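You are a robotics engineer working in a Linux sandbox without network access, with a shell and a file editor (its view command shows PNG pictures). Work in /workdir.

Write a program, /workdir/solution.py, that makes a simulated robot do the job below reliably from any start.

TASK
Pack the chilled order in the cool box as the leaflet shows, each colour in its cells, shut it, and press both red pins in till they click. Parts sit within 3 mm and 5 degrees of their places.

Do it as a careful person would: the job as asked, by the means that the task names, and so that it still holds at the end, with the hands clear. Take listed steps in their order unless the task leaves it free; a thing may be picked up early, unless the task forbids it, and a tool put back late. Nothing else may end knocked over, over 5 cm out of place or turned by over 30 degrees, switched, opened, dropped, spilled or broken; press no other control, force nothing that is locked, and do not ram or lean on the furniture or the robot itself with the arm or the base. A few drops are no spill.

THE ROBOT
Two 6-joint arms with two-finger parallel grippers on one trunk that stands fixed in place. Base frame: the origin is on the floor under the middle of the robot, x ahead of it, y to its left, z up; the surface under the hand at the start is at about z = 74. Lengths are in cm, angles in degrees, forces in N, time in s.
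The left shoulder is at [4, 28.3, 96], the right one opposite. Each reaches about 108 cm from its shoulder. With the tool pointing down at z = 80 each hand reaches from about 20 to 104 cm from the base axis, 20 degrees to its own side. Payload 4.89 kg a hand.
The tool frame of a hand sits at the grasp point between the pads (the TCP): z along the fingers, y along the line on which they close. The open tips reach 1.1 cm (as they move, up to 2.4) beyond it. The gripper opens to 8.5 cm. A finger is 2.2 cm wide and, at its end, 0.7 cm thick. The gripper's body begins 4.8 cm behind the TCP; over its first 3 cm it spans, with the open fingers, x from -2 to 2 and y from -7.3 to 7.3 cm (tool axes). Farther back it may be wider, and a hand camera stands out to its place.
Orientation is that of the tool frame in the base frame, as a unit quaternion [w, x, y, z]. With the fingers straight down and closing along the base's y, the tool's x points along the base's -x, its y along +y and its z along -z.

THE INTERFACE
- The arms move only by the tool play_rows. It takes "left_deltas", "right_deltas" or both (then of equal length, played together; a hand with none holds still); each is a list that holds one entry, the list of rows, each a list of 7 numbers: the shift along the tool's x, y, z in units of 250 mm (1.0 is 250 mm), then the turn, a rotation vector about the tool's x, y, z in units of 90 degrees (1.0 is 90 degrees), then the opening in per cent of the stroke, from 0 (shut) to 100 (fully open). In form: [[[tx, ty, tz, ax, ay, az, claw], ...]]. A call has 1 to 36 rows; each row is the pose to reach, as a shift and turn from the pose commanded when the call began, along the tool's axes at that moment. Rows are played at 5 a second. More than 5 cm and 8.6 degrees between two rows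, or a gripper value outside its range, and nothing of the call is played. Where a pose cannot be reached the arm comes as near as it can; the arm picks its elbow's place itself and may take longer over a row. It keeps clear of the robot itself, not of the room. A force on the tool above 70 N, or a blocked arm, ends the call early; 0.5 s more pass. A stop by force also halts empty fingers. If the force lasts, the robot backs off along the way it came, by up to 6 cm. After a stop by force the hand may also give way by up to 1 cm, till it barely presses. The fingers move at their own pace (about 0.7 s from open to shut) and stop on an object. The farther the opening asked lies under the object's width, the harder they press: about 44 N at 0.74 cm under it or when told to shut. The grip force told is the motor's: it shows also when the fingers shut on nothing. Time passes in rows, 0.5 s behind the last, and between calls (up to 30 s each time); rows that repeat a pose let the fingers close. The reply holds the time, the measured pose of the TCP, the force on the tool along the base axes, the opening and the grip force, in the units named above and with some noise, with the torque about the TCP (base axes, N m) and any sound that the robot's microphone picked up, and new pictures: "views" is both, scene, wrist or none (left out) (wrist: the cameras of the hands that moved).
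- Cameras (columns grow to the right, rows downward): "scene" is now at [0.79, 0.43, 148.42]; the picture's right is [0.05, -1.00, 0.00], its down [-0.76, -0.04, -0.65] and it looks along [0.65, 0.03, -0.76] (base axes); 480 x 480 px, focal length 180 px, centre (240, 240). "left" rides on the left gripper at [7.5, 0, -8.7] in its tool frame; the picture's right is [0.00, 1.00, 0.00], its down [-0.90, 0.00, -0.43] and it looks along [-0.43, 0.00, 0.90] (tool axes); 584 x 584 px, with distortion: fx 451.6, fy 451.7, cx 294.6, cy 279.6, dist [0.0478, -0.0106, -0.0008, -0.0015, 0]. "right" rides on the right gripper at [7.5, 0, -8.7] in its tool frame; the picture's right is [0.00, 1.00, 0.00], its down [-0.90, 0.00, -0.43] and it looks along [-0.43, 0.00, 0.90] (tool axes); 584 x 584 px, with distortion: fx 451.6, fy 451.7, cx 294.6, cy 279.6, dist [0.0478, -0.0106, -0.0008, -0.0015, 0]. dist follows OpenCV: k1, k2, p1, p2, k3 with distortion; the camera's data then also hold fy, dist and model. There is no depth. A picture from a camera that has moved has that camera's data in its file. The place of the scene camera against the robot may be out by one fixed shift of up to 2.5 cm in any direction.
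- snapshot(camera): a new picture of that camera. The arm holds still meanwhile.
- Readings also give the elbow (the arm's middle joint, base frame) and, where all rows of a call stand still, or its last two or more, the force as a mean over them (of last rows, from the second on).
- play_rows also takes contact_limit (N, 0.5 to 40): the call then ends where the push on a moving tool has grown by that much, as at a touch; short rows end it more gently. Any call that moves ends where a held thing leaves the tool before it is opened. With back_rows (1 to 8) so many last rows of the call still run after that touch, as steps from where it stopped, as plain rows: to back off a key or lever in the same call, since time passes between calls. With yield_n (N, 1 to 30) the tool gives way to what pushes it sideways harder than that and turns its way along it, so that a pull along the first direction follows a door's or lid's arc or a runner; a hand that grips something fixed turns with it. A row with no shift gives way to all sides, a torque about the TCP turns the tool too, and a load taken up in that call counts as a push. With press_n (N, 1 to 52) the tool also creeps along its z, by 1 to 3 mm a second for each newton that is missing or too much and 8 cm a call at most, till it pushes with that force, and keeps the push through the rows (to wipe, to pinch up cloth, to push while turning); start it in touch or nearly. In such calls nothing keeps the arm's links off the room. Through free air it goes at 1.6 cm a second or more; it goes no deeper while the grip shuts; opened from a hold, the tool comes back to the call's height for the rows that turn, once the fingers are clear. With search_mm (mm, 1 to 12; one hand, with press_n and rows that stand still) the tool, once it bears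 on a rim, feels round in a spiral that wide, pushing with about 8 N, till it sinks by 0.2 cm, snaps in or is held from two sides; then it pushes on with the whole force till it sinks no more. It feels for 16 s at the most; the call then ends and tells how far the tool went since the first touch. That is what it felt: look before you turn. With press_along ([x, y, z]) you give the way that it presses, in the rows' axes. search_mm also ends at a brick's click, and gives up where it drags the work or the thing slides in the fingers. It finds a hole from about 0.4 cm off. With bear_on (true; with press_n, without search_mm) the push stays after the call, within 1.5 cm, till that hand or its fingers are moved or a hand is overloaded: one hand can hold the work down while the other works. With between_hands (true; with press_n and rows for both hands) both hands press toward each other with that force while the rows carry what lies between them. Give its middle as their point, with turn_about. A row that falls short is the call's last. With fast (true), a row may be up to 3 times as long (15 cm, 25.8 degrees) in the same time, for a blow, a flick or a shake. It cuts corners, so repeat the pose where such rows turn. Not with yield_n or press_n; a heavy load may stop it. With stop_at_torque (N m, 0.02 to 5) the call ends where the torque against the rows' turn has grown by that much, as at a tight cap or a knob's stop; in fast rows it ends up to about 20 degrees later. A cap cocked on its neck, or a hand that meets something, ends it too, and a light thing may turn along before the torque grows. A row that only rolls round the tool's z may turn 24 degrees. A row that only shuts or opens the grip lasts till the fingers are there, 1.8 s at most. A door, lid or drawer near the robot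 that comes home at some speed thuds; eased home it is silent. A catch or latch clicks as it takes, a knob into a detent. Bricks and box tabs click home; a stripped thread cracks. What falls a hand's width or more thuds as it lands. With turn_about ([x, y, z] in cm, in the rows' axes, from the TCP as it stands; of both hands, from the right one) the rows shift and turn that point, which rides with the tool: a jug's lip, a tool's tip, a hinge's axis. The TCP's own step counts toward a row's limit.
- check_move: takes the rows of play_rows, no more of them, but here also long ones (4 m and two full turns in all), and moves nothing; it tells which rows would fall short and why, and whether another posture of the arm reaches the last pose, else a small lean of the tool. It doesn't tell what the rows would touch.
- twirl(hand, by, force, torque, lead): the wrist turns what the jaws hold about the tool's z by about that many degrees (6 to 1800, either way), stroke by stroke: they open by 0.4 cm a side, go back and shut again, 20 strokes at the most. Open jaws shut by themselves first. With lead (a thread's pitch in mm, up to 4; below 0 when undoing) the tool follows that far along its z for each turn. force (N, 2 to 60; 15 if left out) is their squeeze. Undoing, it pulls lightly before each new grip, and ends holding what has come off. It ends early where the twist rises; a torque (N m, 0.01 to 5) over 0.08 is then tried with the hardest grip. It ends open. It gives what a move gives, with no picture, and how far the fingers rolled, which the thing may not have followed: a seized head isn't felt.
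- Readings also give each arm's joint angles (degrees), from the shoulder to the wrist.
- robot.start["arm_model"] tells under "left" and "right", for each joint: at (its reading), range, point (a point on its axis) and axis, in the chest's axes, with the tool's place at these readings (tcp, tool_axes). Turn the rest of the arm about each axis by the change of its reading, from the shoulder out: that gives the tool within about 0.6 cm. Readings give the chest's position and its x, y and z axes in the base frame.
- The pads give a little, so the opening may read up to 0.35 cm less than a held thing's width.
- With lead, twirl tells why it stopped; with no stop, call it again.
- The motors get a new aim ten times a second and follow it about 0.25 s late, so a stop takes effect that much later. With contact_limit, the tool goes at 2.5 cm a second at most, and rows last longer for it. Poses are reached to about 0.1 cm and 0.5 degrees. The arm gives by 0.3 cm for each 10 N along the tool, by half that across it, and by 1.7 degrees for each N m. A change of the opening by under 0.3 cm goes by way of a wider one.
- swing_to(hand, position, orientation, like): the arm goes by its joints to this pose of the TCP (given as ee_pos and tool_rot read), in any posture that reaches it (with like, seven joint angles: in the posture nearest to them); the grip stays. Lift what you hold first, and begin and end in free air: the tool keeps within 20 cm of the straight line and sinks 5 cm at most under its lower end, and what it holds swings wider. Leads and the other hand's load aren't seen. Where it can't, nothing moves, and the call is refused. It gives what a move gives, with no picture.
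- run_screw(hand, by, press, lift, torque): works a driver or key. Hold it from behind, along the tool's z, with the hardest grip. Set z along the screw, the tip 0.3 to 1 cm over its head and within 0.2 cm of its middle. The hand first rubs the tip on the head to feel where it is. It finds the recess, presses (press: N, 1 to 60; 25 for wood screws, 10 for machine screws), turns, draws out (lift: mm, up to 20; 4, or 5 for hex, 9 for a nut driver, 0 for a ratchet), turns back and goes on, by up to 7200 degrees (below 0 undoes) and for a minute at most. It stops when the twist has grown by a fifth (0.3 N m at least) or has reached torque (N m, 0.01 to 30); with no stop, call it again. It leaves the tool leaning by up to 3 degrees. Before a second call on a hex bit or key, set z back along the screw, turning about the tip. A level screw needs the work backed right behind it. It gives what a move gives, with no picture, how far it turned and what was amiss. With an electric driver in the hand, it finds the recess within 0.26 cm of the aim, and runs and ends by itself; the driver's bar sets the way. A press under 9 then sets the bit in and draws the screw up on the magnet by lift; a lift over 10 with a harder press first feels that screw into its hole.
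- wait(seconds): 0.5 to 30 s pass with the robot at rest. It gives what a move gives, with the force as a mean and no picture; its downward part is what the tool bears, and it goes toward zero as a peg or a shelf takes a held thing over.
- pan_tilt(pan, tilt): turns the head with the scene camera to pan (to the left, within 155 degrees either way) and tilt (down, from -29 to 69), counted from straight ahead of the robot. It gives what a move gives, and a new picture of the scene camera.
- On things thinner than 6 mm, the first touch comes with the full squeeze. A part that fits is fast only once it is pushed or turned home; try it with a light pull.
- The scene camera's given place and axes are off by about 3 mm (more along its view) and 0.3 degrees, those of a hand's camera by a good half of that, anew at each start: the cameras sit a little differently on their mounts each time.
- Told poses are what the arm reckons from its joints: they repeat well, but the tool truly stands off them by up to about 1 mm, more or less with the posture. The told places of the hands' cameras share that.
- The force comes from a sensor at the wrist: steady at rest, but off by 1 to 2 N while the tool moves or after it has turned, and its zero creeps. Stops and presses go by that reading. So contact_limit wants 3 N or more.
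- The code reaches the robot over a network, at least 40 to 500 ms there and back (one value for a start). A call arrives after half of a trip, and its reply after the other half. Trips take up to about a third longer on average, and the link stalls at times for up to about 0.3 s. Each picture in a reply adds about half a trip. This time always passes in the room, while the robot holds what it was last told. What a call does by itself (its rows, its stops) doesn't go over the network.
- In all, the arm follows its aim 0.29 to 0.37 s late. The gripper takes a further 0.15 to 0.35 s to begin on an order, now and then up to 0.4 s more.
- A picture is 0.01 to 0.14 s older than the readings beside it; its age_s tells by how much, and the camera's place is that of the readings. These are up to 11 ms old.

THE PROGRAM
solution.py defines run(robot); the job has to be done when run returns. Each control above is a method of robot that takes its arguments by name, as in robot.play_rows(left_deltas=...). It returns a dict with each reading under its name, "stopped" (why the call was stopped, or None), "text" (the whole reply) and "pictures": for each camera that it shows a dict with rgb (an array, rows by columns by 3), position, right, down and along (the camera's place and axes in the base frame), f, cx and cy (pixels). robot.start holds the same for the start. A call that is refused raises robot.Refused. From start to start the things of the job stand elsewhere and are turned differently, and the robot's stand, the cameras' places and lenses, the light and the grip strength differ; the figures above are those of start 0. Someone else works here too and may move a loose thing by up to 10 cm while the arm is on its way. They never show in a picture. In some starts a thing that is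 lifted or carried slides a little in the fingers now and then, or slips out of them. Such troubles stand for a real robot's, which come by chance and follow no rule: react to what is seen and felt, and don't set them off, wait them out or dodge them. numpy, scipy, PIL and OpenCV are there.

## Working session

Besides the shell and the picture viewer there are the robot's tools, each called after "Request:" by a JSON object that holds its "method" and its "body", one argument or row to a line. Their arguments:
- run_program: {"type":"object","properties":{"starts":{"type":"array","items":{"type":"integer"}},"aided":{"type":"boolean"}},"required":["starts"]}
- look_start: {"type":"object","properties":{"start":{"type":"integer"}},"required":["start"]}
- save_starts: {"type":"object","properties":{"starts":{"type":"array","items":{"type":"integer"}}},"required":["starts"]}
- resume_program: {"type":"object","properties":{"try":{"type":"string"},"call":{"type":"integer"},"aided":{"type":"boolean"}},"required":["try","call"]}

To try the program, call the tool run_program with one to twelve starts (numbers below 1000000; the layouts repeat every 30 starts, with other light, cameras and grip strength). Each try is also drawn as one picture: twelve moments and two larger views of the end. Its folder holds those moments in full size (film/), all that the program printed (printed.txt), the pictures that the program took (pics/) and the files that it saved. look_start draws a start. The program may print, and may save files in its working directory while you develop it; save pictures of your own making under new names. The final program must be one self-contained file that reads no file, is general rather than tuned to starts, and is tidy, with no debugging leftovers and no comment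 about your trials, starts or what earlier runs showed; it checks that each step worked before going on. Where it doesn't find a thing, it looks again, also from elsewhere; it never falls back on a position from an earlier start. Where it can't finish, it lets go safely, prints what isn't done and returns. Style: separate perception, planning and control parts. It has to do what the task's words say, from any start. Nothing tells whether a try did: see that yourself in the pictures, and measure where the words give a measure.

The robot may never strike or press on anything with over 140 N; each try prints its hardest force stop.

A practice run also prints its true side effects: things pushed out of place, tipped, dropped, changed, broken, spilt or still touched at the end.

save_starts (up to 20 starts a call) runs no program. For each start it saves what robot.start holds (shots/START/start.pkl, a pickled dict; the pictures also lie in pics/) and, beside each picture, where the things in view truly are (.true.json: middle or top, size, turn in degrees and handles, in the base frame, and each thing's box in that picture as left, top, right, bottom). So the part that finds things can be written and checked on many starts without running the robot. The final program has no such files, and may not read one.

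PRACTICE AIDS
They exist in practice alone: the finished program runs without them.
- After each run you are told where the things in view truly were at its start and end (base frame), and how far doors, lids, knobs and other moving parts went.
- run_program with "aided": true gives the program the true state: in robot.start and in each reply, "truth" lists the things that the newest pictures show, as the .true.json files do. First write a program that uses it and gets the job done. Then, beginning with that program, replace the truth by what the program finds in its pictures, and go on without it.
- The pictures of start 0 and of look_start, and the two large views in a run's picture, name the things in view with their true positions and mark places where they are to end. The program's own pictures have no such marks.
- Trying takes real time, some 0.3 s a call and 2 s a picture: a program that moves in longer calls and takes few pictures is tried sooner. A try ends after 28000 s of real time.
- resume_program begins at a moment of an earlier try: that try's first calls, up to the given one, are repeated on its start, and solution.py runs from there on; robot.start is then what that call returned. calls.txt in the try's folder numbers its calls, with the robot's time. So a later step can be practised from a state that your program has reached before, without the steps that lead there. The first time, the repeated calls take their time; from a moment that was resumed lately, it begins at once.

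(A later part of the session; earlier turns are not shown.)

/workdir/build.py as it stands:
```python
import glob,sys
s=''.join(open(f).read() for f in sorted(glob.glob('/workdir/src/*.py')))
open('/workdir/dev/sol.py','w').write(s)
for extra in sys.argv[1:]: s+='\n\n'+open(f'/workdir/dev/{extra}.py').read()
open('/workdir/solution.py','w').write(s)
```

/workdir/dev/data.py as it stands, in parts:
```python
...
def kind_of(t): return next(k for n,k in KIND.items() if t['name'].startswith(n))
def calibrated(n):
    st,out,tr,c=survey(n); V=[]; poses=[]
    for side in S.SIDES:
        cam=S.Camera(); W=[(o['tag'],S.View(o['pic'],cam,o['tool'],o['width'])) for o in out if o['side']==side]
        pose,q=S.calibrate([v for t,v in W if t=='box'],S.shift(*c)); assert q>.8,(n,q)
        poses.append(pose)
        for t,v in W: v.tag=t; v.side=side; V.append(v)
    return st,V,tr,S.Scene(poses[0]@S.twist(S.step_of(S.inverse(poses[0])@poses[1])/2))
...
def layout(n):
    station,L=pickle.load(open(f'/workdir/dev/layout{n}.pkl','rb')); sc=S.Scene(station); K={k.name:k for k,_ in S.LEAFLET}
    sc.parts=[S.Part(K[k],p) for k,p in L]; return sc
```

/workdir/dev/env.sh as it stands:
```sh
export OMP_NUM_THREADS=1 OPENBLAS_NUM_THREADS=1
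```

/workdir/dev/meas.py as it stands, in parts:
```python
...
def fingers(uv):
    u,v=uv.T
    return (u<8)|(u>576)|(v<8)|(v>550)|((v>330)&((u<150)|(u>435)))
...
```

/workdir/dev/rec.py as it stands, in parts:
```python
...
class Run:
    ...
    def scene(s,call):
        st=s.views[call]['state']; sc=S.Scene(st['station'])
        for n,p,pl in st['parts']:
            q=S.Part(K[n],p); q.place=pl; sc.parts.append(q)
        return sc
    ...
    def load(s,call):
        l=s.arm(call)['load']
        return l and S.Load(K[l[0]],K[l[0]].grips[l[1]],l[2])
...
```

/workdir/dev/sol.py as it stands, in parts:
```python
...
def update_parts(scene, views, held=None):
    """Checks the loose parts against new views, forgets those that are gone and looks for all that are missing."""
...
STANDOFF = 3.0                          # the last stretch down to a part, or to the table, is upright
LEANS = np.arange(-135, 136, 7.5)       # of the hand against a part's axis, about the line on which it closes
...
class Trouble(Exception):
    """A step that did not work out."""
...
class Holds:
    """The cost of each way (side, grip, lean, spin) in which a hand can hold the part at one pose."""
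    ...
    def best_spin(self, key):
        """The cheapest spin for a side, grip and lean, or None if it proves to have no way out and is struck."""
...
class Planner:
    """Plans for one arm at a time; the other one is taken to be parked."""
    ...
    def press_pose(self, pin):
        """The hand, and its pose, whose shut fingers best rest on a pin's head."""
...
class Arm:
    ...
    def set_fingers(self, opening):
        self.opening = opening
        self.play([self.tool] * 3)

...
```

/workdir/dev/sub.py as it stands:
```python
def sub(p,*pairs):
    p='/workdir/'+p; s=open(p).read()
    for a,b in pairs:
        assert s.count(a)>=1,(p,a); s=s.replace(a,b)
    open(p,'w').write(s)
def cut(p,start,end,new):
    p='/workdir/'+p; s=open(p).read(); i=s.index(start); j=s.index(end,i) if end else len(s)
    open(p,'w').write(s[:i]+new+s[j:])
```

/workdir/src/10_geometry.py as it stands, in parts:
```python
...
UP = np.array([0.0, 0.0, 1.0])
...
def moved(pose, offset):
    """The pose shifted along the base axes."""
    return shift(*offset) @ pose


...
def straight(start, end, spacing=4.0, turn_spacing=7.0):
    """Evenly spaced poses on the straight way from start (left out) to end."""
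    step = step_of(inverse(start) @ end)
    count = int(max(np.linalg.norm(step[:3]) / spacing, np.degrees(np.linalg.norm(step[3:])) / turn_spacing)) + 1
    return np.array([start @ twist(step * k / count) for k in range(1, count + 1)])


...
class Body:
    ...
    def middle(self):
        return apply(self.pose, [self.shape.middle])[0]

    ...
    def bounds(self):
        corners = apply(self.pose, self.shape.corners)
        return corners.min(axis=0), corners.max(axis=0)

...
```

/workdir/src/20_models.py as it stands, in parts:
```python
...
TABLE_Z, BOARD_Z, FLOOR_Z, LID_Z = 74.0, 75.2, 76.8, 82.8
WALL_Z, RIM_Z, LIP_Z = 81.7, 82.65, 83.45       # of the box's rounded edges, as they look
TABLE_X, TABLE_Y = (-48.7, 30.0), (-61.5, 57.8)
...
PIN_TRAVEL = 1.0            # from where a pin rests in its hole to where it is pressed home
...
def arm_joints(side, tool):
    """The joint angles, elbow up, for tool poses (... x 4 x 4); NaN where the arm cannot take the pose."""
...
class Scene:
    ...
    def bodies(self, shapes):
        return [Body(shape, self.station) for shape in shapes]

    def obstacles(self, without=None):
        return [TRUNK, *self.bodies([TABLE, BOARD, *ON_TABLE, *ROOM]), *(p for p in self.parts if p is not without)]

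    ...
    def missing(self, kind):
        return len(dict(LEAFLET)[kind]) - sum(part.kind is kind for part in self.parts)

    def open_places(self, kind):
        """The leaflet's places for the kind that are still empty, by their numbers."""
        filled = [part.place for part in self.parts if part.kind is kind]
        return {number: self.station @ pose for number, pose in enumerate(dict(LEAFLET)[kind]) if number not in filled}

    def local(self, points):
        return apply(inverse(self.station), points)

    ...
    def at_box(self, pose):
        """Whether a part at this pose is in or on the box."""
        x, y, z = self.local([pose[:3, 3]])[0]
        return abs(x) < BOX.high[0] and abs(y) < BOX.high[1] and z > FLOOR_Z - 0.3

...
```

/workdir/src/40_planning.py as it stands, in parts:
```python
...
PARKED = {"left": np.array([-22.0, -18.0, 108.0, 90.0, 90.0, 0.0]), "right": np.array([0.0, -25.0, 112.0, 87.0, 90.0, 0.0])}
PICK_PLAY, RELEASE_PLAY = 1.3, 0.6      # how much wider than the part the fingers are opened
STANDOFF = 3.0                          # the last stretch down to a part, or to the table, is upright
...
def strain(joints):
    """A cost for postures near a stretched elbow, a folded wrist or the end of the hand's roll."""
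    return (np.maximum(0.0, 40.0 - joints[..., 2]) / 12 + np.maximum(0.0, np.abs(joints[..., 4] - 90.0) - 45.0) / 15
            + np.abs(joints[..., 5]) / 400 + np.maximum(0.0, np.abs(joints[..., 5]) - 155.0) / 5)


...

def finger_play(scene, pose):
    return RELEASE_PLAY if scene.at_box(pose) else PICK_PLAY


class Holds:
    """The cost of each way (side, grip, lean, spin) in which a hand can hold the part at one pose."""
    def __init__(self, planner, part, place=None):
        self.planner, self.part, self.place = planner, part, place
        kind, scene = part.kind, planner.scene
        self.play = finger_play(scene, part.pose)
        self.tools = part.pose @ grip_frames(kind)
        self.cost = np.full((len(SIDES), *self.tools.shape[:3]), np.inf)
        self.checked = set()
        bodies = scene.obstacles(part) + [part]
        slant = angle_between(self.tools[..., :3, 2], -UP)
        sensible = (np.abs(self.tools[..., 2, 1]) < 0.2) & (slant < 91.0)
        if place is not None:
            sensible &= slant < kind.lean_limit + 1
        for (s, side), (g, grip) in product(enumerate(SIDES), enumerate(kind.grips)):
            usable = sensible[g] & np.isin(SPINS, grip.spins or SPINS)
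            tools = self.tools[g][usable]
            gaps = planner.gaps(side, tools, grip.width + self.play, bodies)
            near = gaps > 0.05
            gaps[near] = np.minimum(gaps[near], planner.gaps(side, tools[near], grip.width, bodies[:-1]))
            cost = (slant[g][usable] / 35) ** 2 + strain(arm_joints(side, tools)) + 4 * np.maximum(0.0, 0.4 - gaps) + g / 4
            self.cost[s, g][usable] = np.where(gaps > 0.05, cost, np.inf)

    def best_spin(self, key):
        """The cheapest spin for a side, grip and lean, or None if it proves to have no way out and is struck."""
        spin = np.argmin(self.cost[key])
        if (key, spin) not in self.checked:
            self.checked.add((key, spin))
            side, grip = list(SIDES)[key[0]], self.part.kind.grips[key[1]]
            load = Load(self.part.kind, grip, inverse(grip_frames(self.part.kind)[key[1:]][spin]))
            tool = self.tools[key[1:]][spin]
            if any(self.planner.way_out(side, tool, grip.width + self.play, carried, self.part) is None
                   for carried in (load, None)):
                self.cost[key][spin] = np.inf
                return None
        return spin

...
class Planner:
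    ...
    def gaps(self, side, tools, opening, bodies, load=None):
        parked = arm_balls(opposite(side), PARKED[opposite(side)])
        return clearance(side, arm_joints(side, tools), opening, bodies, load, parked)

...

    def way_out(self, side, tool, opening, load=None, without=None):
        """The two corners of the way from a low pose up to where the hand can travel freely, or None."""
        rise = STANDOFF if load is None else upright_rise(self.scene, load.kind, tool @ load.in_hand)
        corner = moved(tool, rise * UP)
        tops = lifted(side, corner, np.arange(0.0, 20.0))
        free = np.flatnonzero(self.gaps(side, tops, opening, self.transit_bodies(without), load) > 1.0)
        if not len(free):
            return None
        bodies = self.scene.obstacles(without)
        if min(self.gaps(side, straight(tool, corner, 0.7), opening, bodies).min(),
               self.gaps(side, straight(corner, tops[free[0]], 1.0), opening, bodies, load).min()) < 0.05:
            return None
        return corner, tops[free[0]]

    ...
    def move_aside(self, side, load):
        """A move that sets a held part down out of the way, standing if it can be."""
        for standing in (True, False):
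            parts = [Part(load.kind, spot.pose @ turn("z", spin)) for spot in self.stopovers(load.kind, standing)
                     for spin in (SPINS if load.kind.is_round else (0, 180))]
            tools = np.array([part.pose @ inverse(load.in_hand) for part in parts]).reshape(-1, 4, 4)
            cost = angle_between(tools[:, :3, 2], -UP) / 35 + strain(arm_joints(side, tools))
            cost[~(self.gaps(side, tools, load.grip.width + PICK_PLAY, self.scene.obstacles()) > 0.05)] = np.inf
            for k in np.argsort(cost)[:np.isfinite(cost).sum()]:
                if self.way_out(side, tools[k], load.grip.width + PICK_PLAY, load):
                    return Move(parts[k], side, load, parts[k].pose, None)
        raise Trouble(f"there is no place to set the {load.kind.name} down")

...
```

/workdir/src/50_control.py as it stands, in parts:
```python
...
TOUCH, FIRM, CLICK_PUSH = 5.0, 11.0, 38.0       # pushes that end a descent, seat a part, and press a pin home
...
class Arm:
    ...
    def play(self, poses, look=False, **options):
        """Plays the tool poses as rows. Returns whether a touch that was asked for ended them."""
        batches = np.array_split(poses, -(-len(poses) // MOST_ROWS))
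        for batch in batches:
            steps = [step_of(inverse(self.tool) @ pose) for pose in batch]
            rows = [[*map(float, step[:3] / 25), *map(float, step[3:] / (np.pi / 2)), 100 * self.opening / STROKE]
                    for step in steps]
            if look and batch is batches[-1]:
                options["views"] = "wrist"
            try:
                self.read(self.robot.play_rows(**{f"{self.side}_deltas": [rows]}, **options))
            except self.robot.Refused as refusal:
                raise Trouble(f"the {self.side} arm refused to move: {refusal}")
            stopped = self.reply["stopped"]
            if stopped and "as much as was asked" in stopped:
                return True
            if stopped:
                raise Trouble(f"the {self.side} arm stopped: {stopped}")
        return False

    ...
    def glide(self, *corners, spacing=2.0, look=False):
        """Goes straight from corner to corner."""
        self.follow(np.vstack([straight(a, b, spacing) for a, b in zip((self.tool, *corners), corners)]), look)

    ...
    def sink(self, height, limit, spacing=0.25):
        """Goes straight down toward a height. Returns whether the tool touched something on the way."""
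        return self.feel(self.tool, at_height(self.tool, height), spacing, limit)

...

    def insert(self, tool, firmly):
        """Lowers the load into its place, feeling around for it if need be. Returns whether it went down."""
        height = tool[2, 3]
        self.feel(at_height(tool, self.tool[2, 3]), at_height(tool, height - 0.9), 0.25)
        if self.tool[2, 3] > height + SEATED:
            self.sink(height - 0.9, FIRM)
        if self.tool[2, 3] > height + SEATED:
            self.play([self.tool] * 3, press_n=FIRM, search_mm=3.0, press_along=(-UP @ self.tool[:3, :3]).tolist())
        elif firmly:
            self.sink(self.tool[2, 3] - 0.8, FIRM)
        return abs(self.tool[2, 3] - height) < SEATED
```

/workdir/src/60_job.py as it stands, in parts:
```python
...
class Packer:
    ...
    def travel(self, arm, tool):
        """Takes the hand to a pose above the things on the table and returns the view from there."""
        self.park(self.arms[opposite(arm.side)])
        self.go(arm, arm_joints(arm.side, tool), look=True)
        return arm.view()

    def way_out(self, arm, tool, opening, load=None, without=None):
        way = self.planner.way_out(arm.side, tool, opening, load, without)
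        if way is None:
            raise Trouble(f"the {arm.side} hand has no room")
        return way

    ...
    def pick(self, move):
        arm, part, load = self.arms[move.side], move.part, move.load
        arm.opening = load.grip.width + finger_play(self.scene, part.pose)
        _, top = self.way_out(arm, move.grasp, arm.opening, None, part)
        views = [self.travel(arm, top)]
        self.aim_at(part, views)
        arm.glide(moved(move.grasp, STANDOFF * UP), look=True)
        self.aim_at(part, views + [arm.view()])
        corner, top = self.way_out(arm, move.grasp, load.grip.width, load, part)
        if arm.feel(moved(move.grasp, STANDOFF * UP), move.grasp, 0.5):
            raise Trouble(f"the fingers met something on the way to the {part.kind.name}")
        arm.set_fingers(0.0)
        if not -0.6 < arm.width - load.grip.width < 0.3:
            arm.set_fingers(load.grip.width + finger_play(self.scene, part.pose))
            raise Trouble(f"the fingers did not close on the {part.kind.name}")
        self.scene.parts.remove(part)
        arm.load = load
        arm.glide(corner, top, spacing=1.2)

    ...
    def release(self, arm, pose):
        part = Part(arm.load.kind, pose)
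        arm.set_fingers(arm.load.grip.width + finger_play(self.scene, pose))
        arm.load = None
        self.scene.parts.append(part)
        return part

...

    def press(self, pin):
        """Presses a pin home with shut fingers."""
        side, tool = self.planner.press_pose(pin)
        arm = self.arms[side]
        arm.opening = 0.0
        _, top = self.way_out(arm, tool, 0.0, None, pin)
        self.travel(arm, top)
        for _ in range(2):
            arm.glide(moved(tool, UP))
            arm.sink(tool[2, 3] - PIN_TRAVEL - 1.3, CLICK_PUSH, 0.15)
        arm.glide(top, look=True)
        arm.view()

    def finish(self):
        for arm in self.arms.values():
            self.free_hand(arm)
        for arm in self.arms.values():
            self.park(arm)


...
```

```bash
cd /workdir && tail -28 runs/009_start5/log.txt | cut -c1-250; for n in 0 2 5; do echo == $n; grep -B5 -A6 "TROUBLE" runs/009_start$n/log.txt | grep -v "measure_landmark\|recover\|^--" | cut -c1-220 | head -64; done | head -130
```

```text
[258 739] insert to [74.27 11.99 90.52] from [74.3  11.98 95.18]
[259 744]    . l 24 {'contact_limit': 5.0} [74.24 11.96 90.59] F [-0.6 -0.4  0.9] M [ 0.21 -0.18  0.02] w 2.4 42.4 stopped in row 23 (left hand): TOUCH
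[260 746]    . l 5 {'contact_limit': 11.0} [74.23 11.95 90.58] F [-0.4 -0.2  1.8] M [ 0.12 -0.14 -0.05] w 2.4 42.8 stopped in row 5 (left hand): TOUCH
[262 749]    is_seated q0.95 d(-0.05 -0.10 -0.00|-0.2 0.1 -0.0)
[262 749] pick pin right at[ -4.64 -30.71  77.2 ] tilt0 grip0 slant0/0 -> 0 [  0.   -13.8   82.55]
[264 758]    measure_part q0.94 d(-0.02 -0.02 -0.01|0.1 -0.0 -0.1)
[265 760]    measure_part q0.82 d(0.01 -0.03 -0.03|0.0 -0.0 0.1)
[266 762]    . r 7 {'contact_limit': 5.0} [ 69.6  -18.76  80.01] F [-0.2 -0.1  0.5] M [ 0.01 -0.04  0.01] w 3.28 0.0 
[268 767] place w1.96
[269 770]    load foot [-0.03  0.17 -0.02] angle 1.3
[269 770]    measure_landmark q1.00 d(-0.02 -0.12 -0.01|0.0 0.0 -0.0)
[270 771] insert to [74.17 -1.99 87.37] from [74.13 -1.99 91.51]
[271 776]    . r 22 {'contact_limit': 5.0} [74.2  -1.97 87.69] F [ 0.2  1.  -3.7] M [0.   0.03 0.01] w 1.96 42.9 stopped in row 19 (right hand): TOUCH
[273 779]    is_seated q0.88 d(0.12 -0.02 0.12|-0.7 -1.3 0.1)
[273 779] pick pin left at[-12.29 -48.92  75.97] tilt0 grip0 slant23/23 -> 1 [-0.   13.8  82.55]
[275 790]    measure_part q0.89 d(0.03 -0.08 -0.02|0.0 -0.1 -0.1)
[276 792]    measure_part q0.91 d(0.01 -0.03 -0.00|0.1 0.0 -0.4)
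[277 794]    . l 7 {'contact_limit': 5.0} [ 61.76 -36.5   78.67] F [0.3 0.1 0.3] M [-0.01  0.03  0.  ] w 3.25 0.0 
[279 799] place w1.96
[280 804]    load foot [-0.01  0.06  0.01] angle 1.2
[280 804]    measure_landmark q1.00 d(-0.05 -0.09 0.01|0.0 0.0 -0.0)
[281 805] insert to [74.08 26.35 87.22] from [74.11 26.38 91.33]
[282 810]    . l 22 {'contact_limit': 5.0} [74.07 26.3  87.1 ] F [ 0.4 -0.5 -0.3] M [-0.03  0.02  0.02] w 1.96 43.4 stopped in row 21 (left hand): TOUCH
[284 814]    is_seated q0.97 d(-0.01 -0.21 -0.15|-0.2 -0.4 -0.0)
[284 814] press [74.24 -1.79 82.56]
[287 824]    . l 23 {'contact_limit': 38.0} [74.31 -1.8  87.97] F [-5.   3.2 24. ] M [ 0.05  0.16 -0.01] w 0.0 32.9  heard: snap
[288 825] TROUBLE press the left arm fell short
[290 831] END
== 0
[42 134] insert to [76.43 11.81 82.26] from [76.35 11.77 88.73]
[43 136]    . r 31 {'contact_limit': 5.0} [76.46 11.79 87.04] F [-0.1 -0.6  0.4] M [ 0.01 -0.05 -0.02] w 0.26 38.7 stopped in row 10 (right hand): TOUCH
[44 138]    . r 24 {'contact_limit': 11.0} [76.49 11.81 86.94] F [ 0.  -2.   1.7] M [0.09 0.02 0.  ] w 0.26 38.7 stopped in row 6 (right hand): TOUCH
[45 145] {'stopped': 'stopped in row 3 (right hand): it sank and bears again, or is held from two sides; the commanded pose is now the measured one', 't': 144.9, 'the right tool went since the first touch': [-0.07, -0.04
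[45 145]    . r 3 {'press_n': 11.0, 'search_mm': 3.0, 'press_along': [0.14383691008569216, 0.00533439928048568, 0.9895870287555899]} [76.44 11.77 82.28] F [-0.4 -1.3  2.3] M [0.09 0.   0.01] w 0.26 38.7 stopped in row 3 
[45 145] TROUBLE insert the right arm stopped: stopped in row 3 (right hand): it sank and bears again, or is held from two sides; the commanded pose is now the measured one
[47 149] place w0.26
[48 152]    load foot [-0.02  0.04 -0.01] angle 0.2
[49 154] insert to [55.22 20.19 80.67] from [55.26 20.27 83.62]
[50 158]    . r 17 {'contact_limit': 5.0} [55.28 20.25 80.77] F [-0.3  0.3  1.1] M [-0.11 -0.05 -0.01] w 0.26 39.2 stopped in row 16 (right hand): TOUCH
[135 396] pick ice block right at[ 17.67 -40.72  75.06] tilt90 grip3 slant7/8 -> None [-33.31 -10.96  75.06]
[136 403]    measure_part q1.00 d(0.03 -0.00 -0.02|-0.0 -0.1 -0.0)
[137 406]    measure_part q0.99 d(-0.01 -0.01 -0.04|-0.2 -0.2 0.0)
[138 408]    . r 8 {'contact_limit': 5.0} [ 93.7  -29.08  76.57] F [0.  0.4 0.3] M [-0.05  0.01 -0.01] w 6.93 0.0 
[140 413]    . r 13 {} [ 93.82 -29.1   84.87] F [0.3 0.3 0.4] M [-0.04  0.04  0.  ] w 0.0 31.1 stopped in row 10 (right hand): the held thing left the tool; the commanded pose is now the measured one
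[140 413] TROUBLE pick the right arm stopped: stopped in row 10 (right hand): the held thing left the tool; the commanded pose is now the measured one
[145 423] update 3 views 0.3s missing [] gone [] new [('ice block', array([ 17.4 , -40.84,  75.04]), 90)]
[145 423] pick ice block right at[ 17.4  -40.84  75.04] tilt90 grip3 slant7/8 -> None [-33.31 -10.96  75.06]
[146 430]    measure_part q0.99 d(0.01 0.03 -0.02|-0.0 -0.1 0.0)
[147 432]    measure_part q0.91 d(-0.03 -0.04 -0.01|-0.2 -0.1 0.0)
[148 435]    . r 7 {'contact_limit': 5.0} [ 93.41 -29.11  76.63] F [0.3 0.1 0. ] M [-0.01  0.04  0.  ] w 6.93 0.0 
[188 555] pick temperature logger left at[-30.12 -13.97  75.74] tilt90 grip0 slant60/30 -> 0 [ 0.   0.  76.8]
[190 565]    measure_part q0.93 d(-0.01 -0.29 0.04|-0.0 0.0 -0.7)
[191 567]    measure_part q0.89 d(-0.03 0.01 -0.00|0.1 -0.0 0.1)
[192 570]    . l 8 {'contact_limit': 5.0} [44.18  2.62 76.56] F [0.3 0.1 0.5] M [ 0.07  0.03 -0.04] w 3.73 0.1 
[194 574]    . l 12 {} [44.13  2.65 84.62] F [-0.3 -0.3  0.6] M [0.08 0.   0.02] w 0.0 31.3 stopped in row 10 (left hand): the held thing left the tool; the commanded pose is now the measured one
[194 574] TROUBLE pick the left arm stopped: stopped in row 10 (left hand): the held thing left the tool; the commanded pose is now the measured one
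[199 587] update 3 views 0.4s missing [] gone [] new [('temperature logger', array([-30.61, -15.59,  75.71]), 90)]
[199 587] pick temperature logger left at[-30.61 -15.59  75.71] tilt90 grip0 slant60/30 -> 0 [ 0.   0.  76.8]
[200 595]    measure_part q0.84 d(0.05 -0.11 0.01|-0.0 0.0 -0.2)
[201 597]    measure_part q0.82 d(-0.03 0.05 0.02|-0.2 -0.0 0.4)
[202 600]    . l 7 {'contact_limit': 5.0} [43.68  1.13 76.47] F [ 0.5 -0.3  0.7] M [ 0.11  0.04 -0.08] w 3.7 0.1 
[209 623] pick kale juice right at[ -2.24 -20.68  79.53] tilt0 grip0 slant0/0 -> 1 [-4.2  0.  76.8]
[211 632]    measure_part q0.92 d(-0.05 -0.07 0.06|-0.2 0.3 -0.1)
[212 634]    measure_part q0.93 d(-0.01 -0.00 0.06|0.0 -0.0 0.5)
[213 636]    . r 8 {'contact_limit': 5.0} [72.   -8.72 84.79] F [0.  0.1 0.1] M [0. 0. 0.] w 3.73 0.0 
[215 641]    . r 11 {} [72.05 -8.8  92.  ] F [-0.1  0.4 -0.3] M [-0.05 -0.02 -0.01] w 0.0 33.0 stopped in row 9 (right hand): the held thing left the tool; the commanded pose is now the measured one
[215 641] TROUBLE pick the right arm stopped: stopped in row 9 (right hand): the held thing left the tool; the commanded pose is now the measured one
[219 649] update 3 views 0.2s missing [] gone [] new [('kale juice', array([ -2.37, -20.68,  79.62]), 0)]
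[219 649] pick kale juice left at[ -2.37 -20.68  79.62] tilt0 grip0 slant0/0 -> 1 [-4.2  0.  76.8]
[221 658]    measure_part q0.92 d(-0.10 0.01 0.04|0.2 0.1 -0.3)
[222 660]    measure_part q0.93 d(-0.02 0.00 0.03|0.1 -0.0 0.2)
[223 662]    . l 8 {'contact_limit': 5.0} [71.84 -8.63 84.75] F [ 0.5  0.7 -0.4] M [-0.09  0.09 -0.01] w 3.73 0.1 
[331 988]    measure_part q0.82 d(0.01 -0.02 -0.02|0.1 -0.0 1.0)
[332 990]    . l 8 {'contact_limit': 5.0} [ 71.26 -29.4   78.18] F [0.  0.4 0.5] M [-0.02  0.01 -0.01] w 3.37 0.0 
[334 996]    . l 12 {} [ 71.28 -29.42  90.17] F [0.6 1.  0.3] M [-0.09  0.09 -0.07] w 1.25 1.9  heard: thud
[334 996] place w1.25
[335 997]    . l 27 {} [ 71.37 -29.12  90.17] F [ 0.5  0.4 -0.1] M [-0.05  0.06 -0.07] w 0.0 35.9 stopped in row 2 (left hand): the held thing left the tool; the commanded pose is now the measured one
[335 997] TROUBLE place the left arm stopped: stopped in row 2 (left hand): the held thing left the tool; the commanded pose is now the measured one
[339 1005] update 3 views 0.2s missing [] gone [] new [('pin', array([ -3.61, -53.61,  74.82]), 80)]
[339 1005] pick pin right at[ -3.61 -53.61  74.82] tilt80 grip2 slant13/23 -> None [ -6.21 -26.38  76.21]
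[341 1017]    measure_part q0.91 d(0.14 -0.02 -0.00|0.0 -0.0 4.4)
[342 1020]    measure_part q0.85 d(-0.01 -0.01 -0.00|0.1 -0.0 1.0)
[343 1022]    . r 8 {'contact_limit': 5.0} [ 70.79 -39.69  77.06] F [ 0.1 -0.1 -0.3] M [0.02 0.01 0.  ] w 3.33 0.0 
[358 1068] insert to [75.27 27.23 87.42] from [75.27 27.21 91.51]
[359 1073]    . l 21 {'contact_limit': 5.0} [75.27 27.25 87.27] F [-0.3  0.6 -3.4] M [-0.03 -0.04  0.05] w 1.91 43.6 stopped in row 20 (left hand): TOUCH
[361 1076]    is_seated q0.99 d(0.11 -0.07 -0.14|-0.7 -0.0 0.0)
[361 1076] press [74.28 -1.8  82.54]
[364 1090]    . l 24 {'contact_limit': 38.0} [74.34 -1.77 87.9 ] F [-2.1  3.2 23.2] M [-0.09  0.06  0.02] w 0.0 33.3  heard: snap
[365 1091] TROUBLE press the left arm fell short
[367 1097] END
== 2
[27 104]    . r 8 {'contact_limit': 5.0} [50.27  5.56 80.78] F [ 0.4 -0.2 -0.5] M [0.06 0.07 0.02] w 1.61 0.1 
[29 109] {'stopped': None, 't': 109.2, 'heard': 'thud'}
[29 109]    . r 11 {} [50.23  5.6  91.66] F [ 0.1 -0.7 -1.4] M [ 0.1   0.01 -0.01] w 0.0 30.3  heard: thud
[29 109] place w0.00
[30 110]    . r 7 {} [50.23  5.61 91.7 ] F [ 0.  -0.6 -0.8] M [ 0.1   0.01 -0.01] w 0.0 30.4 stopped in row 1 (right hand): the held thing left the tool; the commanded pose is now the measured one
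[30 110] TROUBLE place the right arm stopped: stopped in row 1 (right hand): the held thing left the tool; the commanded pose is now the measured one
[34 120] update 3 views 0.2s missing [] gone [] new [('brown strip', array([-18.98,   8.4 ,  77.65]), 0)]
[34 120] pick brown strip right at[-18.98   8.4   77.65] tilt0 grip0 slant0/0 -> 1 [-2.1 -0.  76.8]
[35 123]    measure_part q0.97 d(-0.03 -0.02 -0.00|0.1 0.0 -0.1)
[36 125]    measure_part q0.92 d(-0.00 0.02 -0.01|0.0 -0.1 -0.0)
[37 128]    . r 8 {'contact_limit': 5.0} [50.22  5.43 80.73] F [ 0.4 -0.2  0.7] M [0.04 0.07 0.01] w 1.61 0.1 
[76 245] insert to [ 55.25 -12.01  80.37] from [ 55.3  -12.01  83.4 ]
[77 248]    . r 17 {'contact_limit': 5.0} [ 55.22 -12.    81.59] F [0.5 1.8 1.3] M [0.14 0.09 0.08] w 0.28 32.5 stopped in row 11 (right hand): TOUCH
[78 250]    . r 10 {'contact_limit': 11.0} [ 55.24 -12.05  81.57] F [-0.4  0.5  1.4] M [-0.11 -0.09 -0.06] w 0.28 32.4 stopped in row 5 (right hand): TOUCH
[79 254]    . r 3 {'press_n': 11.0, 'search_mm': 3.0, 'press_along': [-0.7089857164708977, -0.0013056827190992548, 0.7052216311436322]} [ 55.36 -11.87  80.37] F [-0.7  0.2  1.3] M [-0.06 -0.05 -0.07] w 0.28 32.6 stopped 
[79 254] TROUBLE insert the right arm stopped: stopped in row 3 (right hand): it sank and bears again, or is held from two sides; the commanded pose is now the measured one
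[81 259] place w0.28
[82 266]    load foot [-0.   -0.01  0.05] angle 0.2
[83 268] insert to [55.24 -9.91 80.32] from [ 55.24 -10.    83.31]
[84 273]    . r 17 {'contact_limit': 5.0} [55.23 -9.87 80.36] F [-0.1 -0.4  0.3] M [-0.02 -0.05  0.06] w 0.28 32.8 stopped in row 16 (right hand): TOUCH
[114 364] pick ice block right at[ 14.84 -26.21  78.49] tilt0 grip0 slant8/8 -> 3 [-3.23 -8.3  76.8 ]
[115 367]    measure_part q0.98 d(0.00 0.03 0.08|0.2 -0.1 -0.2)
[116 369]    measure_part q0.95 d(-0.04 0.00 0.06|0.1 -0.2 -0.1)
[117 372]    . r 8 {'contact_limit': 5.0} [ 83.78 -29.24  83.38] F [-0.7  0.7  0.2] M [-0.08 -0.09 -0.02] w 3.41 0.0 
[119 376]    . r 12 {} [ 83.72 -29.26  90.33] F [0.  1.2 0.4] M [-0.18  0.   -0.04] w 0.0 29.5 stopped in row 9 (right hand): the held thing left the tool; the commanded pose is now the measured one
[119 376] TROUBLE pick the right arm stopped: stopped in row 9 (right hand): the held thing left the tool; the commanded pose is now the measured one
[123 386] update 3 views 0.4s missing [] gone [] new [('ice block', array([  9.44, -27.12,  78.03]), 90)]
[123 386] pick ice block right at[-31.34 -11.07  75.02] tilt90 grip3 slant15/75 -> None [-30.12   4.66  73.99]
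[124 392]    measure_part q0.94 d(-0.02 -0.03 0.05|-0.0 0.2 -0.2)
[125 394]    measure_part q0.92 d(-0.02 0.02 0.01|0.0 0.0 0.0)
[126 397]    . r 8 {'contact_limit': 5.0} [ 35.36 -13.77  76.72] F [-0.1 -0.2 -1. ] M [ 0.02 -0.03  0.  ] w 6.91 0.0 
[332 1057] insert to [ 69.23 -16.74  87.38] from [ 69.32 -16.78  91.46]
[333 1062]    . r 21 {'contact_limit': 5.0} [ 69.22 -16.73  87.3 ] F [ 0.3 -0.2 -1.2] M [0.08 0.05 0.02] w 2.01 37.1 stopped in row 20 (right hand): TOUCH
[335 1066]    is_seated q1.00 d(-0.02 0.08 -0.17|-0.2 -1.9 0.1)
[335 1066] press [69.26 10.83 82.56]
[338 1077]    . r 24 {'contact_limit': 38.0} [69.31 10.86 87.95] F [-1.1 -0.7 23.7] M [-0.02 -0.01 -0.02] w 0.0 27.9  heard: snap
[339 1079] TROUBLE press the right arm fell short
[341 1085] END
== 5
[133 382] insert to [71.1   3.57 86.22] from [71.04  3.52 94.5 ]
[134 386]    . r 19 {'contact_limit': 5.0} [71.16  3.62 90.56] F [0.9 0.2 1.2] M [-0.03  0.11 -0.02] w 2.12 42.6 stopped in row 19 (right hand): TOUCH
[135 388]    . r 22 {'contact_limit': 11.0} [71.17  3.61 90.54] F [ 0.2 -0.7  0.8] M [ 0.09 -0.04  0.01] w 2.12 42.5 stopped in row 5 (right hand): TOUCH
[136 394] {'stopped': 'stopped in row 3 (right hand): it sank and bears again, or is held from two sides; the commanded pose is now the measured one', 't': 394.2, 'the right tool went since the first touch': [-0.01, -0.0
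[136 394]    . r 3 {'press_n': 11.0, 'search_mm': 3.0, 'press_along': [0.028002287533343197, -0.003943195588100028, 0.999600081583357]} [71.17  3.53 86.23] F [-0.6 -0.8  1.6] M [-0.01 -0.01  0.01] w 2.12 43.3 stopped in 
[136 394] TROUBLE insert the right arm stopped: stopped in row 3 (right hand): it sank and bears again, or is held from two sides; the commanded pose is now the measured one
[138 398] place w2.07
[139 401]    load foot [ 0.04  0.04 -0.03] angle 0.4
[141 407]    . r 22 {'contact_limit': 5.0} [34.65 10.6  83.42] F [-0.4 -0.3 -0.4] M [ 0.1 -0.1  0. ] w 2.07 42.6 stopped in row 16 (right hand): TOUCH
[146 419] update 3 views 0.1s missing [] gone [] new []
[146 419] pick ice block right at[-39.7   -1.55  78.52] tilt0 grip0 slant0/0 -> 3 [-3.23 -8.3  76.8 ]
[281 805] insert to [74.08 26.35 87.22] from [74.11 26.38 91.33]
[282 810]    . l 22 {'contact_limit': 5.0} [74.07 26.3  87.1 ] F [ 0.4 -0.5 -0.3] M [-0.03  0.02  0.02] w 1.96 43.4 stopped in row 21 (left hand): TOUCH
[284 814]    is_seated q0.97 d(-0.01 -0.21 -0.15|-0.2 -0.4 -0.0)
[284 814] press [74.24 -1.79 82.56]
[287 824]    . l 23 {'contact_limit': 38.0} [74.31 -1.8  87.97] F [-5.   3.2 24. ] M [ 0.05  0.16 -0.01] w 0.0 32.9  heard: snap
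[288 825] TROUBLE press the left arm fell short
[290 831] END
```

```bash
cd /workdir && grep -n "pick\|update\|TROUBLE" runs/009_start2/log.txt | head -14 | cut -c1-200; sed -n '/^\[6[0-9] /,/^\[76 /p' runs/009_start2/log.txt | cut -c1-200 | tail -18; grep -h "load foot" runs/009_start*/log.txt | awk '{gsub(/[\[\]]/," ");  if ($7<-0.2 || $7>0.2 || $9>2.5) print}' | head -20
```

```text
1:[24 86] update 21 views 8.6s missing [] gone [] new []
2:[24 86] pick brown strip right at[-18.96   8.46  77.6 ] tilt0 grip0 slant0/0 -> 1 [-2.1 -0.  76.8]
10:[30 110] TROUBLE place the right arm stopped: stopped in row 1 (right hand): the held thing left the tool; the commanded pose is now the measured one
12:[34 120] update 3 views 0.2s missing [] gone [] new [('brown strip', array([-18.98,   8.4 ,  77.65]), 0)]
13:[34 120] pick brown strip right at[-18.98   8.4   77.65] tilt0 grip0 slant0/0 -> 1 [-2.1 -0.  76.8]
24:[45 151] pick brown strip right at[-13.97   8.46  77.63] tilt0 grip0 slant0/0 -> 0 [ 2.1  0.  76.8]
35:[56 182] pick yellow strip left at[-13.96  -8.    77.7 ] tilt0 grip0 slant0/0 -> 0 [ 0.   2.1 76.8]
46:[68 221] pick yellow strip right at[-18.94  -8.01  77.63] tilt0 grip0 slant45/45 -> None [-14.   -8.   75.2]
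57:[79 254] TROUBLE insert the right arm stopped: stopped in row 3 (right hand): it sank and bears again, or is held from two sides; the commanded pose is now the measured one
65:[90 288] update 3 views 0.1s missing [] gone [] new []
66:[90 288] pick yellow strip left at[-14.   -8.   77.7] tilt0 grip0 slant0/0 -> 1 [ 0.  -2.1 76.8]
77:[102 325] pick ice block right at[-19.84 -43.76  79.57] tilt0 grip0 slant0/0 -> 2 [ 3.23 -8.3  76.8 ]
88:[114 364] pick ice block right at[ 14.84 -26.21  78.49] tilt0 grip0 slant8/8 -> 3 [-3.23 -8.3  76.8 ]
93:[119 376] TROUBLE pick the right arm stopped: stopped in row 9 (right hand): the held thing left the tool; the commanded pose is now the measured one
[60 196]    . l 8 {'contact_limit': 5.0} [ 55.21 -10.98  80.73] F [ 0.   0.  -0.1] M [-0.01  0.01 -0.01] w 1.61 0.0 
[62 202] place w0.28
[63 206]    load foot [-0.03 -0.03 -0.03] angle 0.1
[63 206]    measure_landmark q0.91 d(-0.03 -0.04 -0.04|0.0 0.0 0.1)
[64 208] insert to [69.24 -0.89 82.39] from [69.2  -0.84 88.9 ]
[65 214]    . l 31 {'contact_limit': 5.0} [69.24 -0.88 82.34] F [-0.3 -0.3  1. ] M [ 0.05 -0.05 -0.01] w 0.28 33.2 stopped in row 30 (left hand): TOUCH
[66 216]    . l 5 {'contact_limit': 11.0} [69.24 -0.89 82.34] F [-0.4  0.   1.2] M [ 0.02 -0.09  0.  ] w 0.28 32.5 stopped in row 5 (left hand): TOUCH
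[68 221]    is_seated q1.00 d(-0.04 -0.01 -0.00|0.5 1.3 -0.2)
[68 221] pick yellow strip right at[-18.94  -8.01  77.63] tilt0 grip0 slant45/45 -> None [-14.   -8.   75.2]
[70 230]    measure_part q1.00 d(-0.01 0.02 0.01|0.0 0.0 -0.3)
[71 232]    measure_part q0.94 d(-0.00 0.02 0.02|0.0 0.1 0.1)
[72 235]    . r 8 {'contact_limit': 5.0} [ 50.23 -12.    80.35] F [-0.2  0.1  0.1] M [-0.03 -0.02 -0.04] w 1.55 0.1 
[74 240] place w0.28
[75 242]    load foot [-0.01 -0.   -0.  ] angle 0.1
[75 242]    measure_landmark q0.00 d(-0.00 0.00 0.00|0.0 0.0 -0.0)
[76 245] insert to [ 55.25 -12.01  80.37] from [ 55.3  -12.01  83.4 ]
 86 256     load foot  -0.02  0.   -0.39  angle 0.3
 312 932     load foot  -0.04 -0.03 -0.63  angle 0.2
 346 1031     load foot   0.09 -0.02 -0.17  angle 3.2
 30 111     load foot  0.02 0.03 0.24  angle 0.7
 163 525     load foot  -0.44  0.42 -0.27  angle 3.3
 309 987     load foot  -0.01 -0.06 -0.55  angle 0.4
 152 434     load foot  -0.28  0.05 -0.24  angle 1.3
```

```bash
cd /workdir/dev && . ./env.sh && python3 - <<'E'
from sub import *
sub('src/50_control.py',('''            stopped = self.reply["stopped"]
            if stopped and "as much as was asked" in stopped:
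                return True
            if stopped:
                raise''','''            if self.load is not None and self.opening == 0.0 and self.width < self.load.grip.width / 2:
                name, self.load = self.load.kind.name, None
                raise Trouble(f"the {name} slipped out of the fingers")
            stopped = self.reply["stopped"]
            if stopped and ("as much as was asked" in stopped or "search_mm" in options):
                return True
            if stopped:
                raise'''),
('''    def insert(self''','''    def push(self, height):
        """Presses straight down toward a height and lets up again. Returns how low the tool got and what was heard."""
        self.sink(height, CLICK_PUSH, 0.15)
        lowest, heard = self.tool[2, 3], self.reply.get("heard") or ""
        self.play(straight(self.tool, moved(self.tool, STANDOFF * UP), 1.0))
        return lowest, heard

    def insert(self'''))
cut('src/60_job.py','    def press(self','    def finish','''    def press(self, pin):
        """Presses a pin home with shut fingers."""
        side, tool = self.planner.press_pose(pin)
        arm, home = self.arms[side], tool[2, 3] - PIN_TRAVEL
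        arm.opening = 0.0
        _, top = self.way_out(arm, tool, 0.0, None, pin)
        self.travel(arm, top)
        for beyond in (0.8, 1.3):
            arm.glide(moved(tool, UP))
            lowest, heard = arm.push(home - beyond)
            if "snap" in heard or "click" in heard:
                break
        arm.glide(top)
        if abs(lowest - home) > 0.25:
            raise Trouble("a pin did not click home")
        pin.pose = moved(pin.pose, -PIN_TRAVEL * UP)

''')
E
cd .. && python3 build.py hook && cd dev && cat > t_dbg.py <<'E'
from t_plan import *
n,name=int(sys.argv[1]),sys.argv[2]; sc=layout(n); P=S.Planner(sc)
for kind,goals in S.LEAFLET:
    if kind.name.startswith(name): break
    for g,pose in sc.open_places(kind).items():
        p=[p for p in sc.parts if p.kind is kind and not p.packed][0]; p.pose=pose; p.place=g
for p in sc.parts:
    if p.kind is kind:
        H=S.Holds(P,p); fin=np.isfinite(H.cost); print(p.middle,sc.local([p.middle])[0],p.pose[:3,2],'holds',fin.sum(),'low',p.bounds[0][2].round(2))
        if p.tilt>20:
            for s,g in S.product(range(2),range(len(kind.grips))):
                ok=[]
                for l in np.flatnonzero(fin[s,g].any(-1)):
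                    while np.isfinite(H.cost[s,g,l]).any() and H.best_spin((s,g,l)) is None: pass
                    ok.append('%.0f%s'%(S.LEANS[l],'' if np.isfinite(H.cost[s,g,l]).any() else 'x'))
                if ok: print('    ',s,g,*ok)
E
for a in "3 ice" "8 ice" "7 pin" "12 pin"; do echo == $a; python3 t_dbg.py $a; done
```

```text
== 3 ice
[ 69.17 -30.3   79.86] [-14.83 -42.38  79.7 ] [0. 0. 1.] holds 127 low 75.33
[ 65.77 -37.19  78.64] [-18.19 -49.28  78.47] [ 0. -0.  1.] holds 47 low 74.11
[ 56.97 -23.07  78.68] [-27.06 -35.22  78.52] [-0.  0.  1.] holds 174 low 74.15
[ 84.96 -38.27  76.86] [  1.   -50.27  76.7 ] [ 0.17 -0.98 -0.  ] holds 8 low 74.06
     1 0 -120 -112 112 120
     1 1 -112 -105x 105x 112
== 8 ice
[ 91.7  -39.76  75.09] [  7.35 -51.78  75.04] [-0.2  -0.98  0.  ] holds 6 low 74.04
     1 3 -128 -120 -112 112 120 128
[ 72.01 -30.2   79.84] [-12.33 -42.21  79.79] [-0.  0.  1.] holds 74 low 75.31
[ 99.22 -16.16  78.64] [ 14.89 -28.19  78.58] [-0.  0.  1.] holds 23 low 74.11
[53.95 15.74 76.94] [-30.36   3.74  76.88] [-1.    0.08  0.  ] holds 67 low 74.14
     0 0 -68 -60 -52 52 60 68 75 82 90 98 105 112 120 128 135
     0 1 -60 52 60 68 75 82 90 98 105 112 120 128 135
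     1 0 -135 -128 -120 -112 -105 -98 -90 -82 -75x -68x 68x 75x 82 90 98 105 112 120 128 135
     1 1 -128 -120 -112 -105 -98 -90 -82 -75x -68x 68x 75x 82 90 98 105 112 120 128 135
== 7 pin
[72.53 -6.61 77.27] [  3.08 -18.62  77.27] [-0.  0.  1.] holds 593 low 75.27
[49.91 -6.07 76.24] [-19.53 -18.01  76.25] [ 0.63  0.78 -0.  ] holds 0 low 75.24
== 12 pin
[ 53.83 -23.7   77.14] [-20.32 -30.78  77.23] [-0.  0.  1.] holds 1558 low 75.14
[43.27 -7.45 74.69] [-30.92 -14.56  74.78] [ 0.9  -0.43 -0.02] holds 32 low 73.66
     0 1 -98 -90 90 98
     0 2 -112 -105 -98 -90 -82 -75 75 82 90 98 105 112
     1 1 -98 -90 90 98
     1 2 -112 -105 -98 -90 -82 -75 75 82 90 98 105 112
```

```bash
cd /workdir/dev && . ./env.sh && cat t_find.py | head -40; python3 t_plan.py 3 8
```

```text
from viz import *; from data import *; import time
verbose='-v' in sys.argv
for n in [int(a) for a in sys.argv[1:] if a!='-v']:
    st,V,tr,sc=calibrated(n); balance(V,sc); t0=time.time()
    se=S.Search(sc,V,sc.bodies(S.ON_TABLE)); parts=[]
    for kind,goals in sorted(S.LEAFLET,key=lambda e:[S.LID,S.BROWN,S.YELLOW,S.ICE,S.CARROT,S.KALE,S.BEET,S.LOGGER,S.PIN].index(e[0])):
        f=se.find(kind,len(goals),[sc.station@S.shift(x,y,S.BOARD_Z)@S.turn('z',90) for x,y in S.STRIP_RACKS.get(kind.name,[])]); parts+=f
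        if len(f)!=len(goals): print(n,'MISSING',kind.name,len(f))
    errs=[]
    for t in tr:
        k=kind_of(t); c=[p for p in parts if p.kind is k]
        if not c: continue
        p=min(c,key=lambda p:np.linalg.norm(p.middle-t['centre'])); e=p.middle-t['centre']; errs.append(e); p.t=t
        if np.linalg.norm(e)>.35 or abs(p.tilt-t['tilt'])>3: print(n,'OFF',t['name'],t['centre'],t['tilt'],e,round(p.tilt),np.array(p.verdict))
    for p in parts:
        if verbose or p.verdict[0]<.62 or p.verdict[3]>.25*p.verdict[2] or p.verdict[2]<1: print('   ',n,p.kind.name,sc.local([p.middle])[0],round(p.tilt),np.array(p.verdict))
    print(n,'t %.0f'%(time.time()-t0),np.sqrt(np.mean(np.square(errs),0)),end=' | ' if n%5<4 else '\n')
    pickle.dump((sc.station,[(p.kind.name,p.pose) for p in parts]),open(f'/workdir/dev/layout{n}.pkl','wb'))
save('/tmp/a.png',[overlay(V[i],parts,se.known) for i in(13,15,16,17,18,7)],3)
3 [84. 12.] 24 t25 ice R2:15/15>>up(8.4) ice _R0:22/23>>lie(15.0) ice _L0:45/45>>up(11.0) kale_R0:37/52>>up(10.6)
8 [84. 12.] 25 t28 ice R2:23/23>>up(9.0) ice _L0:37/52>>up(10.2) ice _R3:23/23>>lie(20.0) ice _R3:30/60>>up(13.7) temp_R0:23/23>>lie(11.7) temp_R0:60/30(7.5)
```

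```bash
cd /workdir/dev && . ./env.sh && cat > t_find.py <<'E'
from viz import *; from data import *; import time
for n in [int(a) for a in sys.argv[1:]]:
    st,V,tr,sc=calibrated(n); t0=time.time()
    S.update_parts(sc,V); parts=sc.parts
    for k,_ in S.LEAFLET:
        if sc.missing(k): print(n,'MISSING',k.name)
    errs=[]
    for t in tr:
        k=kind_of(t); c=[p for p in parts if p.kind is k]
        if not c: continue
        p=min(c,key=lambda p:np.linalg.norm(p.middle-t['centre'])); e=p.middle-t['centre']; errs.append(e)
        if np.linalg.norm(e)>.3 or abs(p.tilt-t['tilt'])>3: print(n,'OFF',t['name'],t['centre'],t['tilt'],e,round(p.tilt))
    print(n,'t%.0f'%(time.time()-t0),'mean',np.mean(errs,0),'sd',np.std(errs,0),'pins',[(round(p.tilt),round(p.middle[2],2)) for p in parts if p.kind is S.PIN and p.tilt>20])
    pickle.dump((sc.station,[(p.kind.name,p.pose) for p in parts]),open(f'/workdir/dev/layout{n}.pkl','wb'))
E
python3 t_find.py $(seq 0 9) > /tmp/f1 & python3 t_find.py $(seq 10 19) > /tmp/f2; wait; cat /tmp/f1 /tmp/f2 | sed 's/np.float64//g'
```

```text
0 t9 mean [-0.02 -0.04 -0.04] sd [0.08 0.07 0.05] pins [(74, (75.54))]
1 t7 mean [ 0.03  0.04 -0.05] sd [0.04 0.03 0.04] pins []
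2 t8 mean [-0.03  0.05 -0.06] sd [0.02 0.03 0.05] pins []
3 t8 mean [-0.08 -0.08 -0.06] sd [0.05 0.05 0.04] pins []
4 t7 mean [ 0.01 -0.   -0.01] sd [0.04 0.04 0.03] pins []
5 t8 mean [-0.03  0.01 -0.08] sd [0.05 0.05 0.05] pins []
6 t8 mean [ 0.06  0.05 -0.07] sd [0.04 0.02 0.04] pins []
7 t9 mean [ 0.02 -0.   -0.04] sd [0.05 0.02 0.02] pins [(90, (76.19))]
8 t8 mean [-0.02 -0.   -0.03] sd [0.05 0.03 0.04] pins []
9 t8 mean [ 0.04  0.02 -0.06] sd [0.04 0.06 0.04] pins []
10 t8 mean [ 0.02  0.02 -0.1 ] sd [0.08 0.04 0.05] pins []
11 t6 mean [ 0.01  0.04 -0.09] sd [0.02 0.02 0.04] pins []
12 t8 mean [ 0.01  0.05 -0.06] sd [0.04 0.03 0.04] pins [(90, (74.96))]
13 t6 mean [ 0.    0.1  -0.06] sd [0.03 0.04 0.03] pins []
14 t7 mean [-0.02  0.03 -0.09] sd [0.02 0.03 0.04] pins []
15 t8 mean [-0.    0.01 -0.01] sd [0.03 0.07 0.03] pins []
16 t9 mean [-0.01  0.01 -0.08] sd [0.04 0.04 0.03] pins []
17 t8 mean [-0.05  0.16 -0.12] sd [0.03 0.02 0.06] pins []
18 OFF cool box lid [67.0, 48.0, 78.8] 0 [-0.08  0.09 -0.3 ] 0
18 t9 mean [-0.01  0.07 -0.13] sd [0.03 0.03 0.07] pins []
19 t7 mean [ 0.06  0.09 -0.05] sd [0.02 0.02 0.04] pins []
```

```bash
cd /workdir/dev && . ./env.sh && python3 - <<'E'
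from sub import *
sub('src/20_models.py',('WALL_Z, RIM_Z, LIP_Z = 81.7, 82.65, 83.45','WALL_Z, RIM_Z, LIP_Z = 81.75, 82.7, 83.5'))
sub('src/40_planning.py',
('PICK_PLAY, RELEASE_PLAY = 1.3, 0.6      # how much wider than the part the fingers are opened','WIDE_PLAY, CLOSE_PLAY = 1.3, 0.6        # how much wider than the part the fingers are opened'),
('''def finger_play(scene, pose):
    return RELEASE_PLAY if scene.at_box(pose) else PICK_PLAY


''',''),
('''        self.play = finger_play(scene, part.pose)
''',''),
('''            gaps = planner.gaps(side, tools, grip.width + self.play, bodies)
            near = gaps > 0.05
            gaps[near] = np.minimum(gaps[near], planner.gaps(side, tools[near], grip.width, bodies[:-1]))
            cost = (slant[g][usable] / 35) ** 2 + strain(arm_joints(side, tools)) + 4 * np.maximum(0.0, 0.4 - gaps) + g / 4
            self.cost[s, g][usable] = np.where(gaps > 0.05, cost, np.inf)
''','''            gaps = planner.gaps(side, tools, grip.width + CLOSE_PLAY, bodies)
            free = gaps > 0.05
            gaps[free] = np.minimum(gaps[free], planner.gaps(side, tools[free], grip.width, bodies[:-1]))
            cost = (slant[g][usable] / 35) ** 2 + strain(arm_joints(side, tools)) + g / 4
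            cost += 4 * np.maximum(0.0, 0.4 - gaps)
            if not scene.at_box(part.pose):
                cost[free] += planner.gaps(side, tools[free], grip.width + WIDE_PLAY, bodies[:-1]) < 0.1
            self.cost[s, g][usable] = np.where(gaps > 0.05, cost, np.inf)
'''),
('grip.width + self.play, carried','grip.width + CLOSE_PLAY, carried'),
('load.grip.width + PICK_PLAY','load.grip.width + CLOSE_PLAY'),
('''    def way_out(self''','''    def opening(self, side, tool, grip, part):
        """How far to open the fingers around a part: wide where there is room for it."""
        wide = grip.width + WIDE_PLAY
        roomy = self.gaps(side, straight(moved(tool, STANDOFF * UP), tool, 0.7), wide, self.scene.obstacles(part)).min() > 0.1
        return wide if roomy and not self.scene.at_box(part.pose) else grip.width + CLOSE_PLAY

    def way_out(self'''))
sub('src/60_job.py',('arm.opening = load.grip.width + finger_play(self.scene, part.pose)','arm.opening = opening = self.planner.opening(arm.side, move.grasp, load.grip, part)'),
('arm.set_fingers(load.grip.width + finger_play(self.scene, part.pose))','arm.set_fingers(opening)'),
('arm.set_fingers(arm.load.grip.width + finger_play(self.scene, pose))','arm.set_fingers(self.planner.opening(arm.side, arm.tool, arm.load.grip, part))'))
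E
cd .. && python3 build.py hook && cd dev && (python3 t_plan.py 7 12 > /tmp/f1 & python3 t_plan.py 3 0 > /tmp/f2; wait; cat /tmp/f1 /tmp/f2)
```

```text
7 [69. 12.] 22 t37 ice _R3:30/60>>up(14.1) ice _L3:15/75>>up(14.6) carr_R1:15/75>>up(12.9) !!no hand can get at the pin [-19.52 -18.13  76.17] [ 0.63  0.78 -0.  ]
12 [74.  7.] 25 t38 ice _R2:0/0>>lie(18.7) ice _L3:30/60>>up(13.8) kale_L0:38/52>>up(11.3) carr_L0:30/60>>up(11.5) pin_L1:0/0>>lie(13.7) pin_L2:37/53(9.4)
3 [84. 12.] 24 t53 ice R2:15/15>>up(9.8) tempR0:7/8>>up(inf) carrR0:1/0>>up(inf) beetR0:7/8>>up(inf) !!no hand can get at the ice block [  1.04 -50.22  76.71] [ 0.17 -0.98 -0.  ] kale_R0:37/52>>up(11.3) carrR0:30/30(6.0)
0 [74. 12.] 25 t40 ice _R0:38/52>>up(11.7) ice _R2:0/0>>lie(19.4) ice _R3:30/60>>up(14.0) temp_R1:23/22>>lie(13.9) temp_R0:60/30(8.6) pin_R2:2/15>>lie(14.5) pin_L2:38/53(9.3)
```

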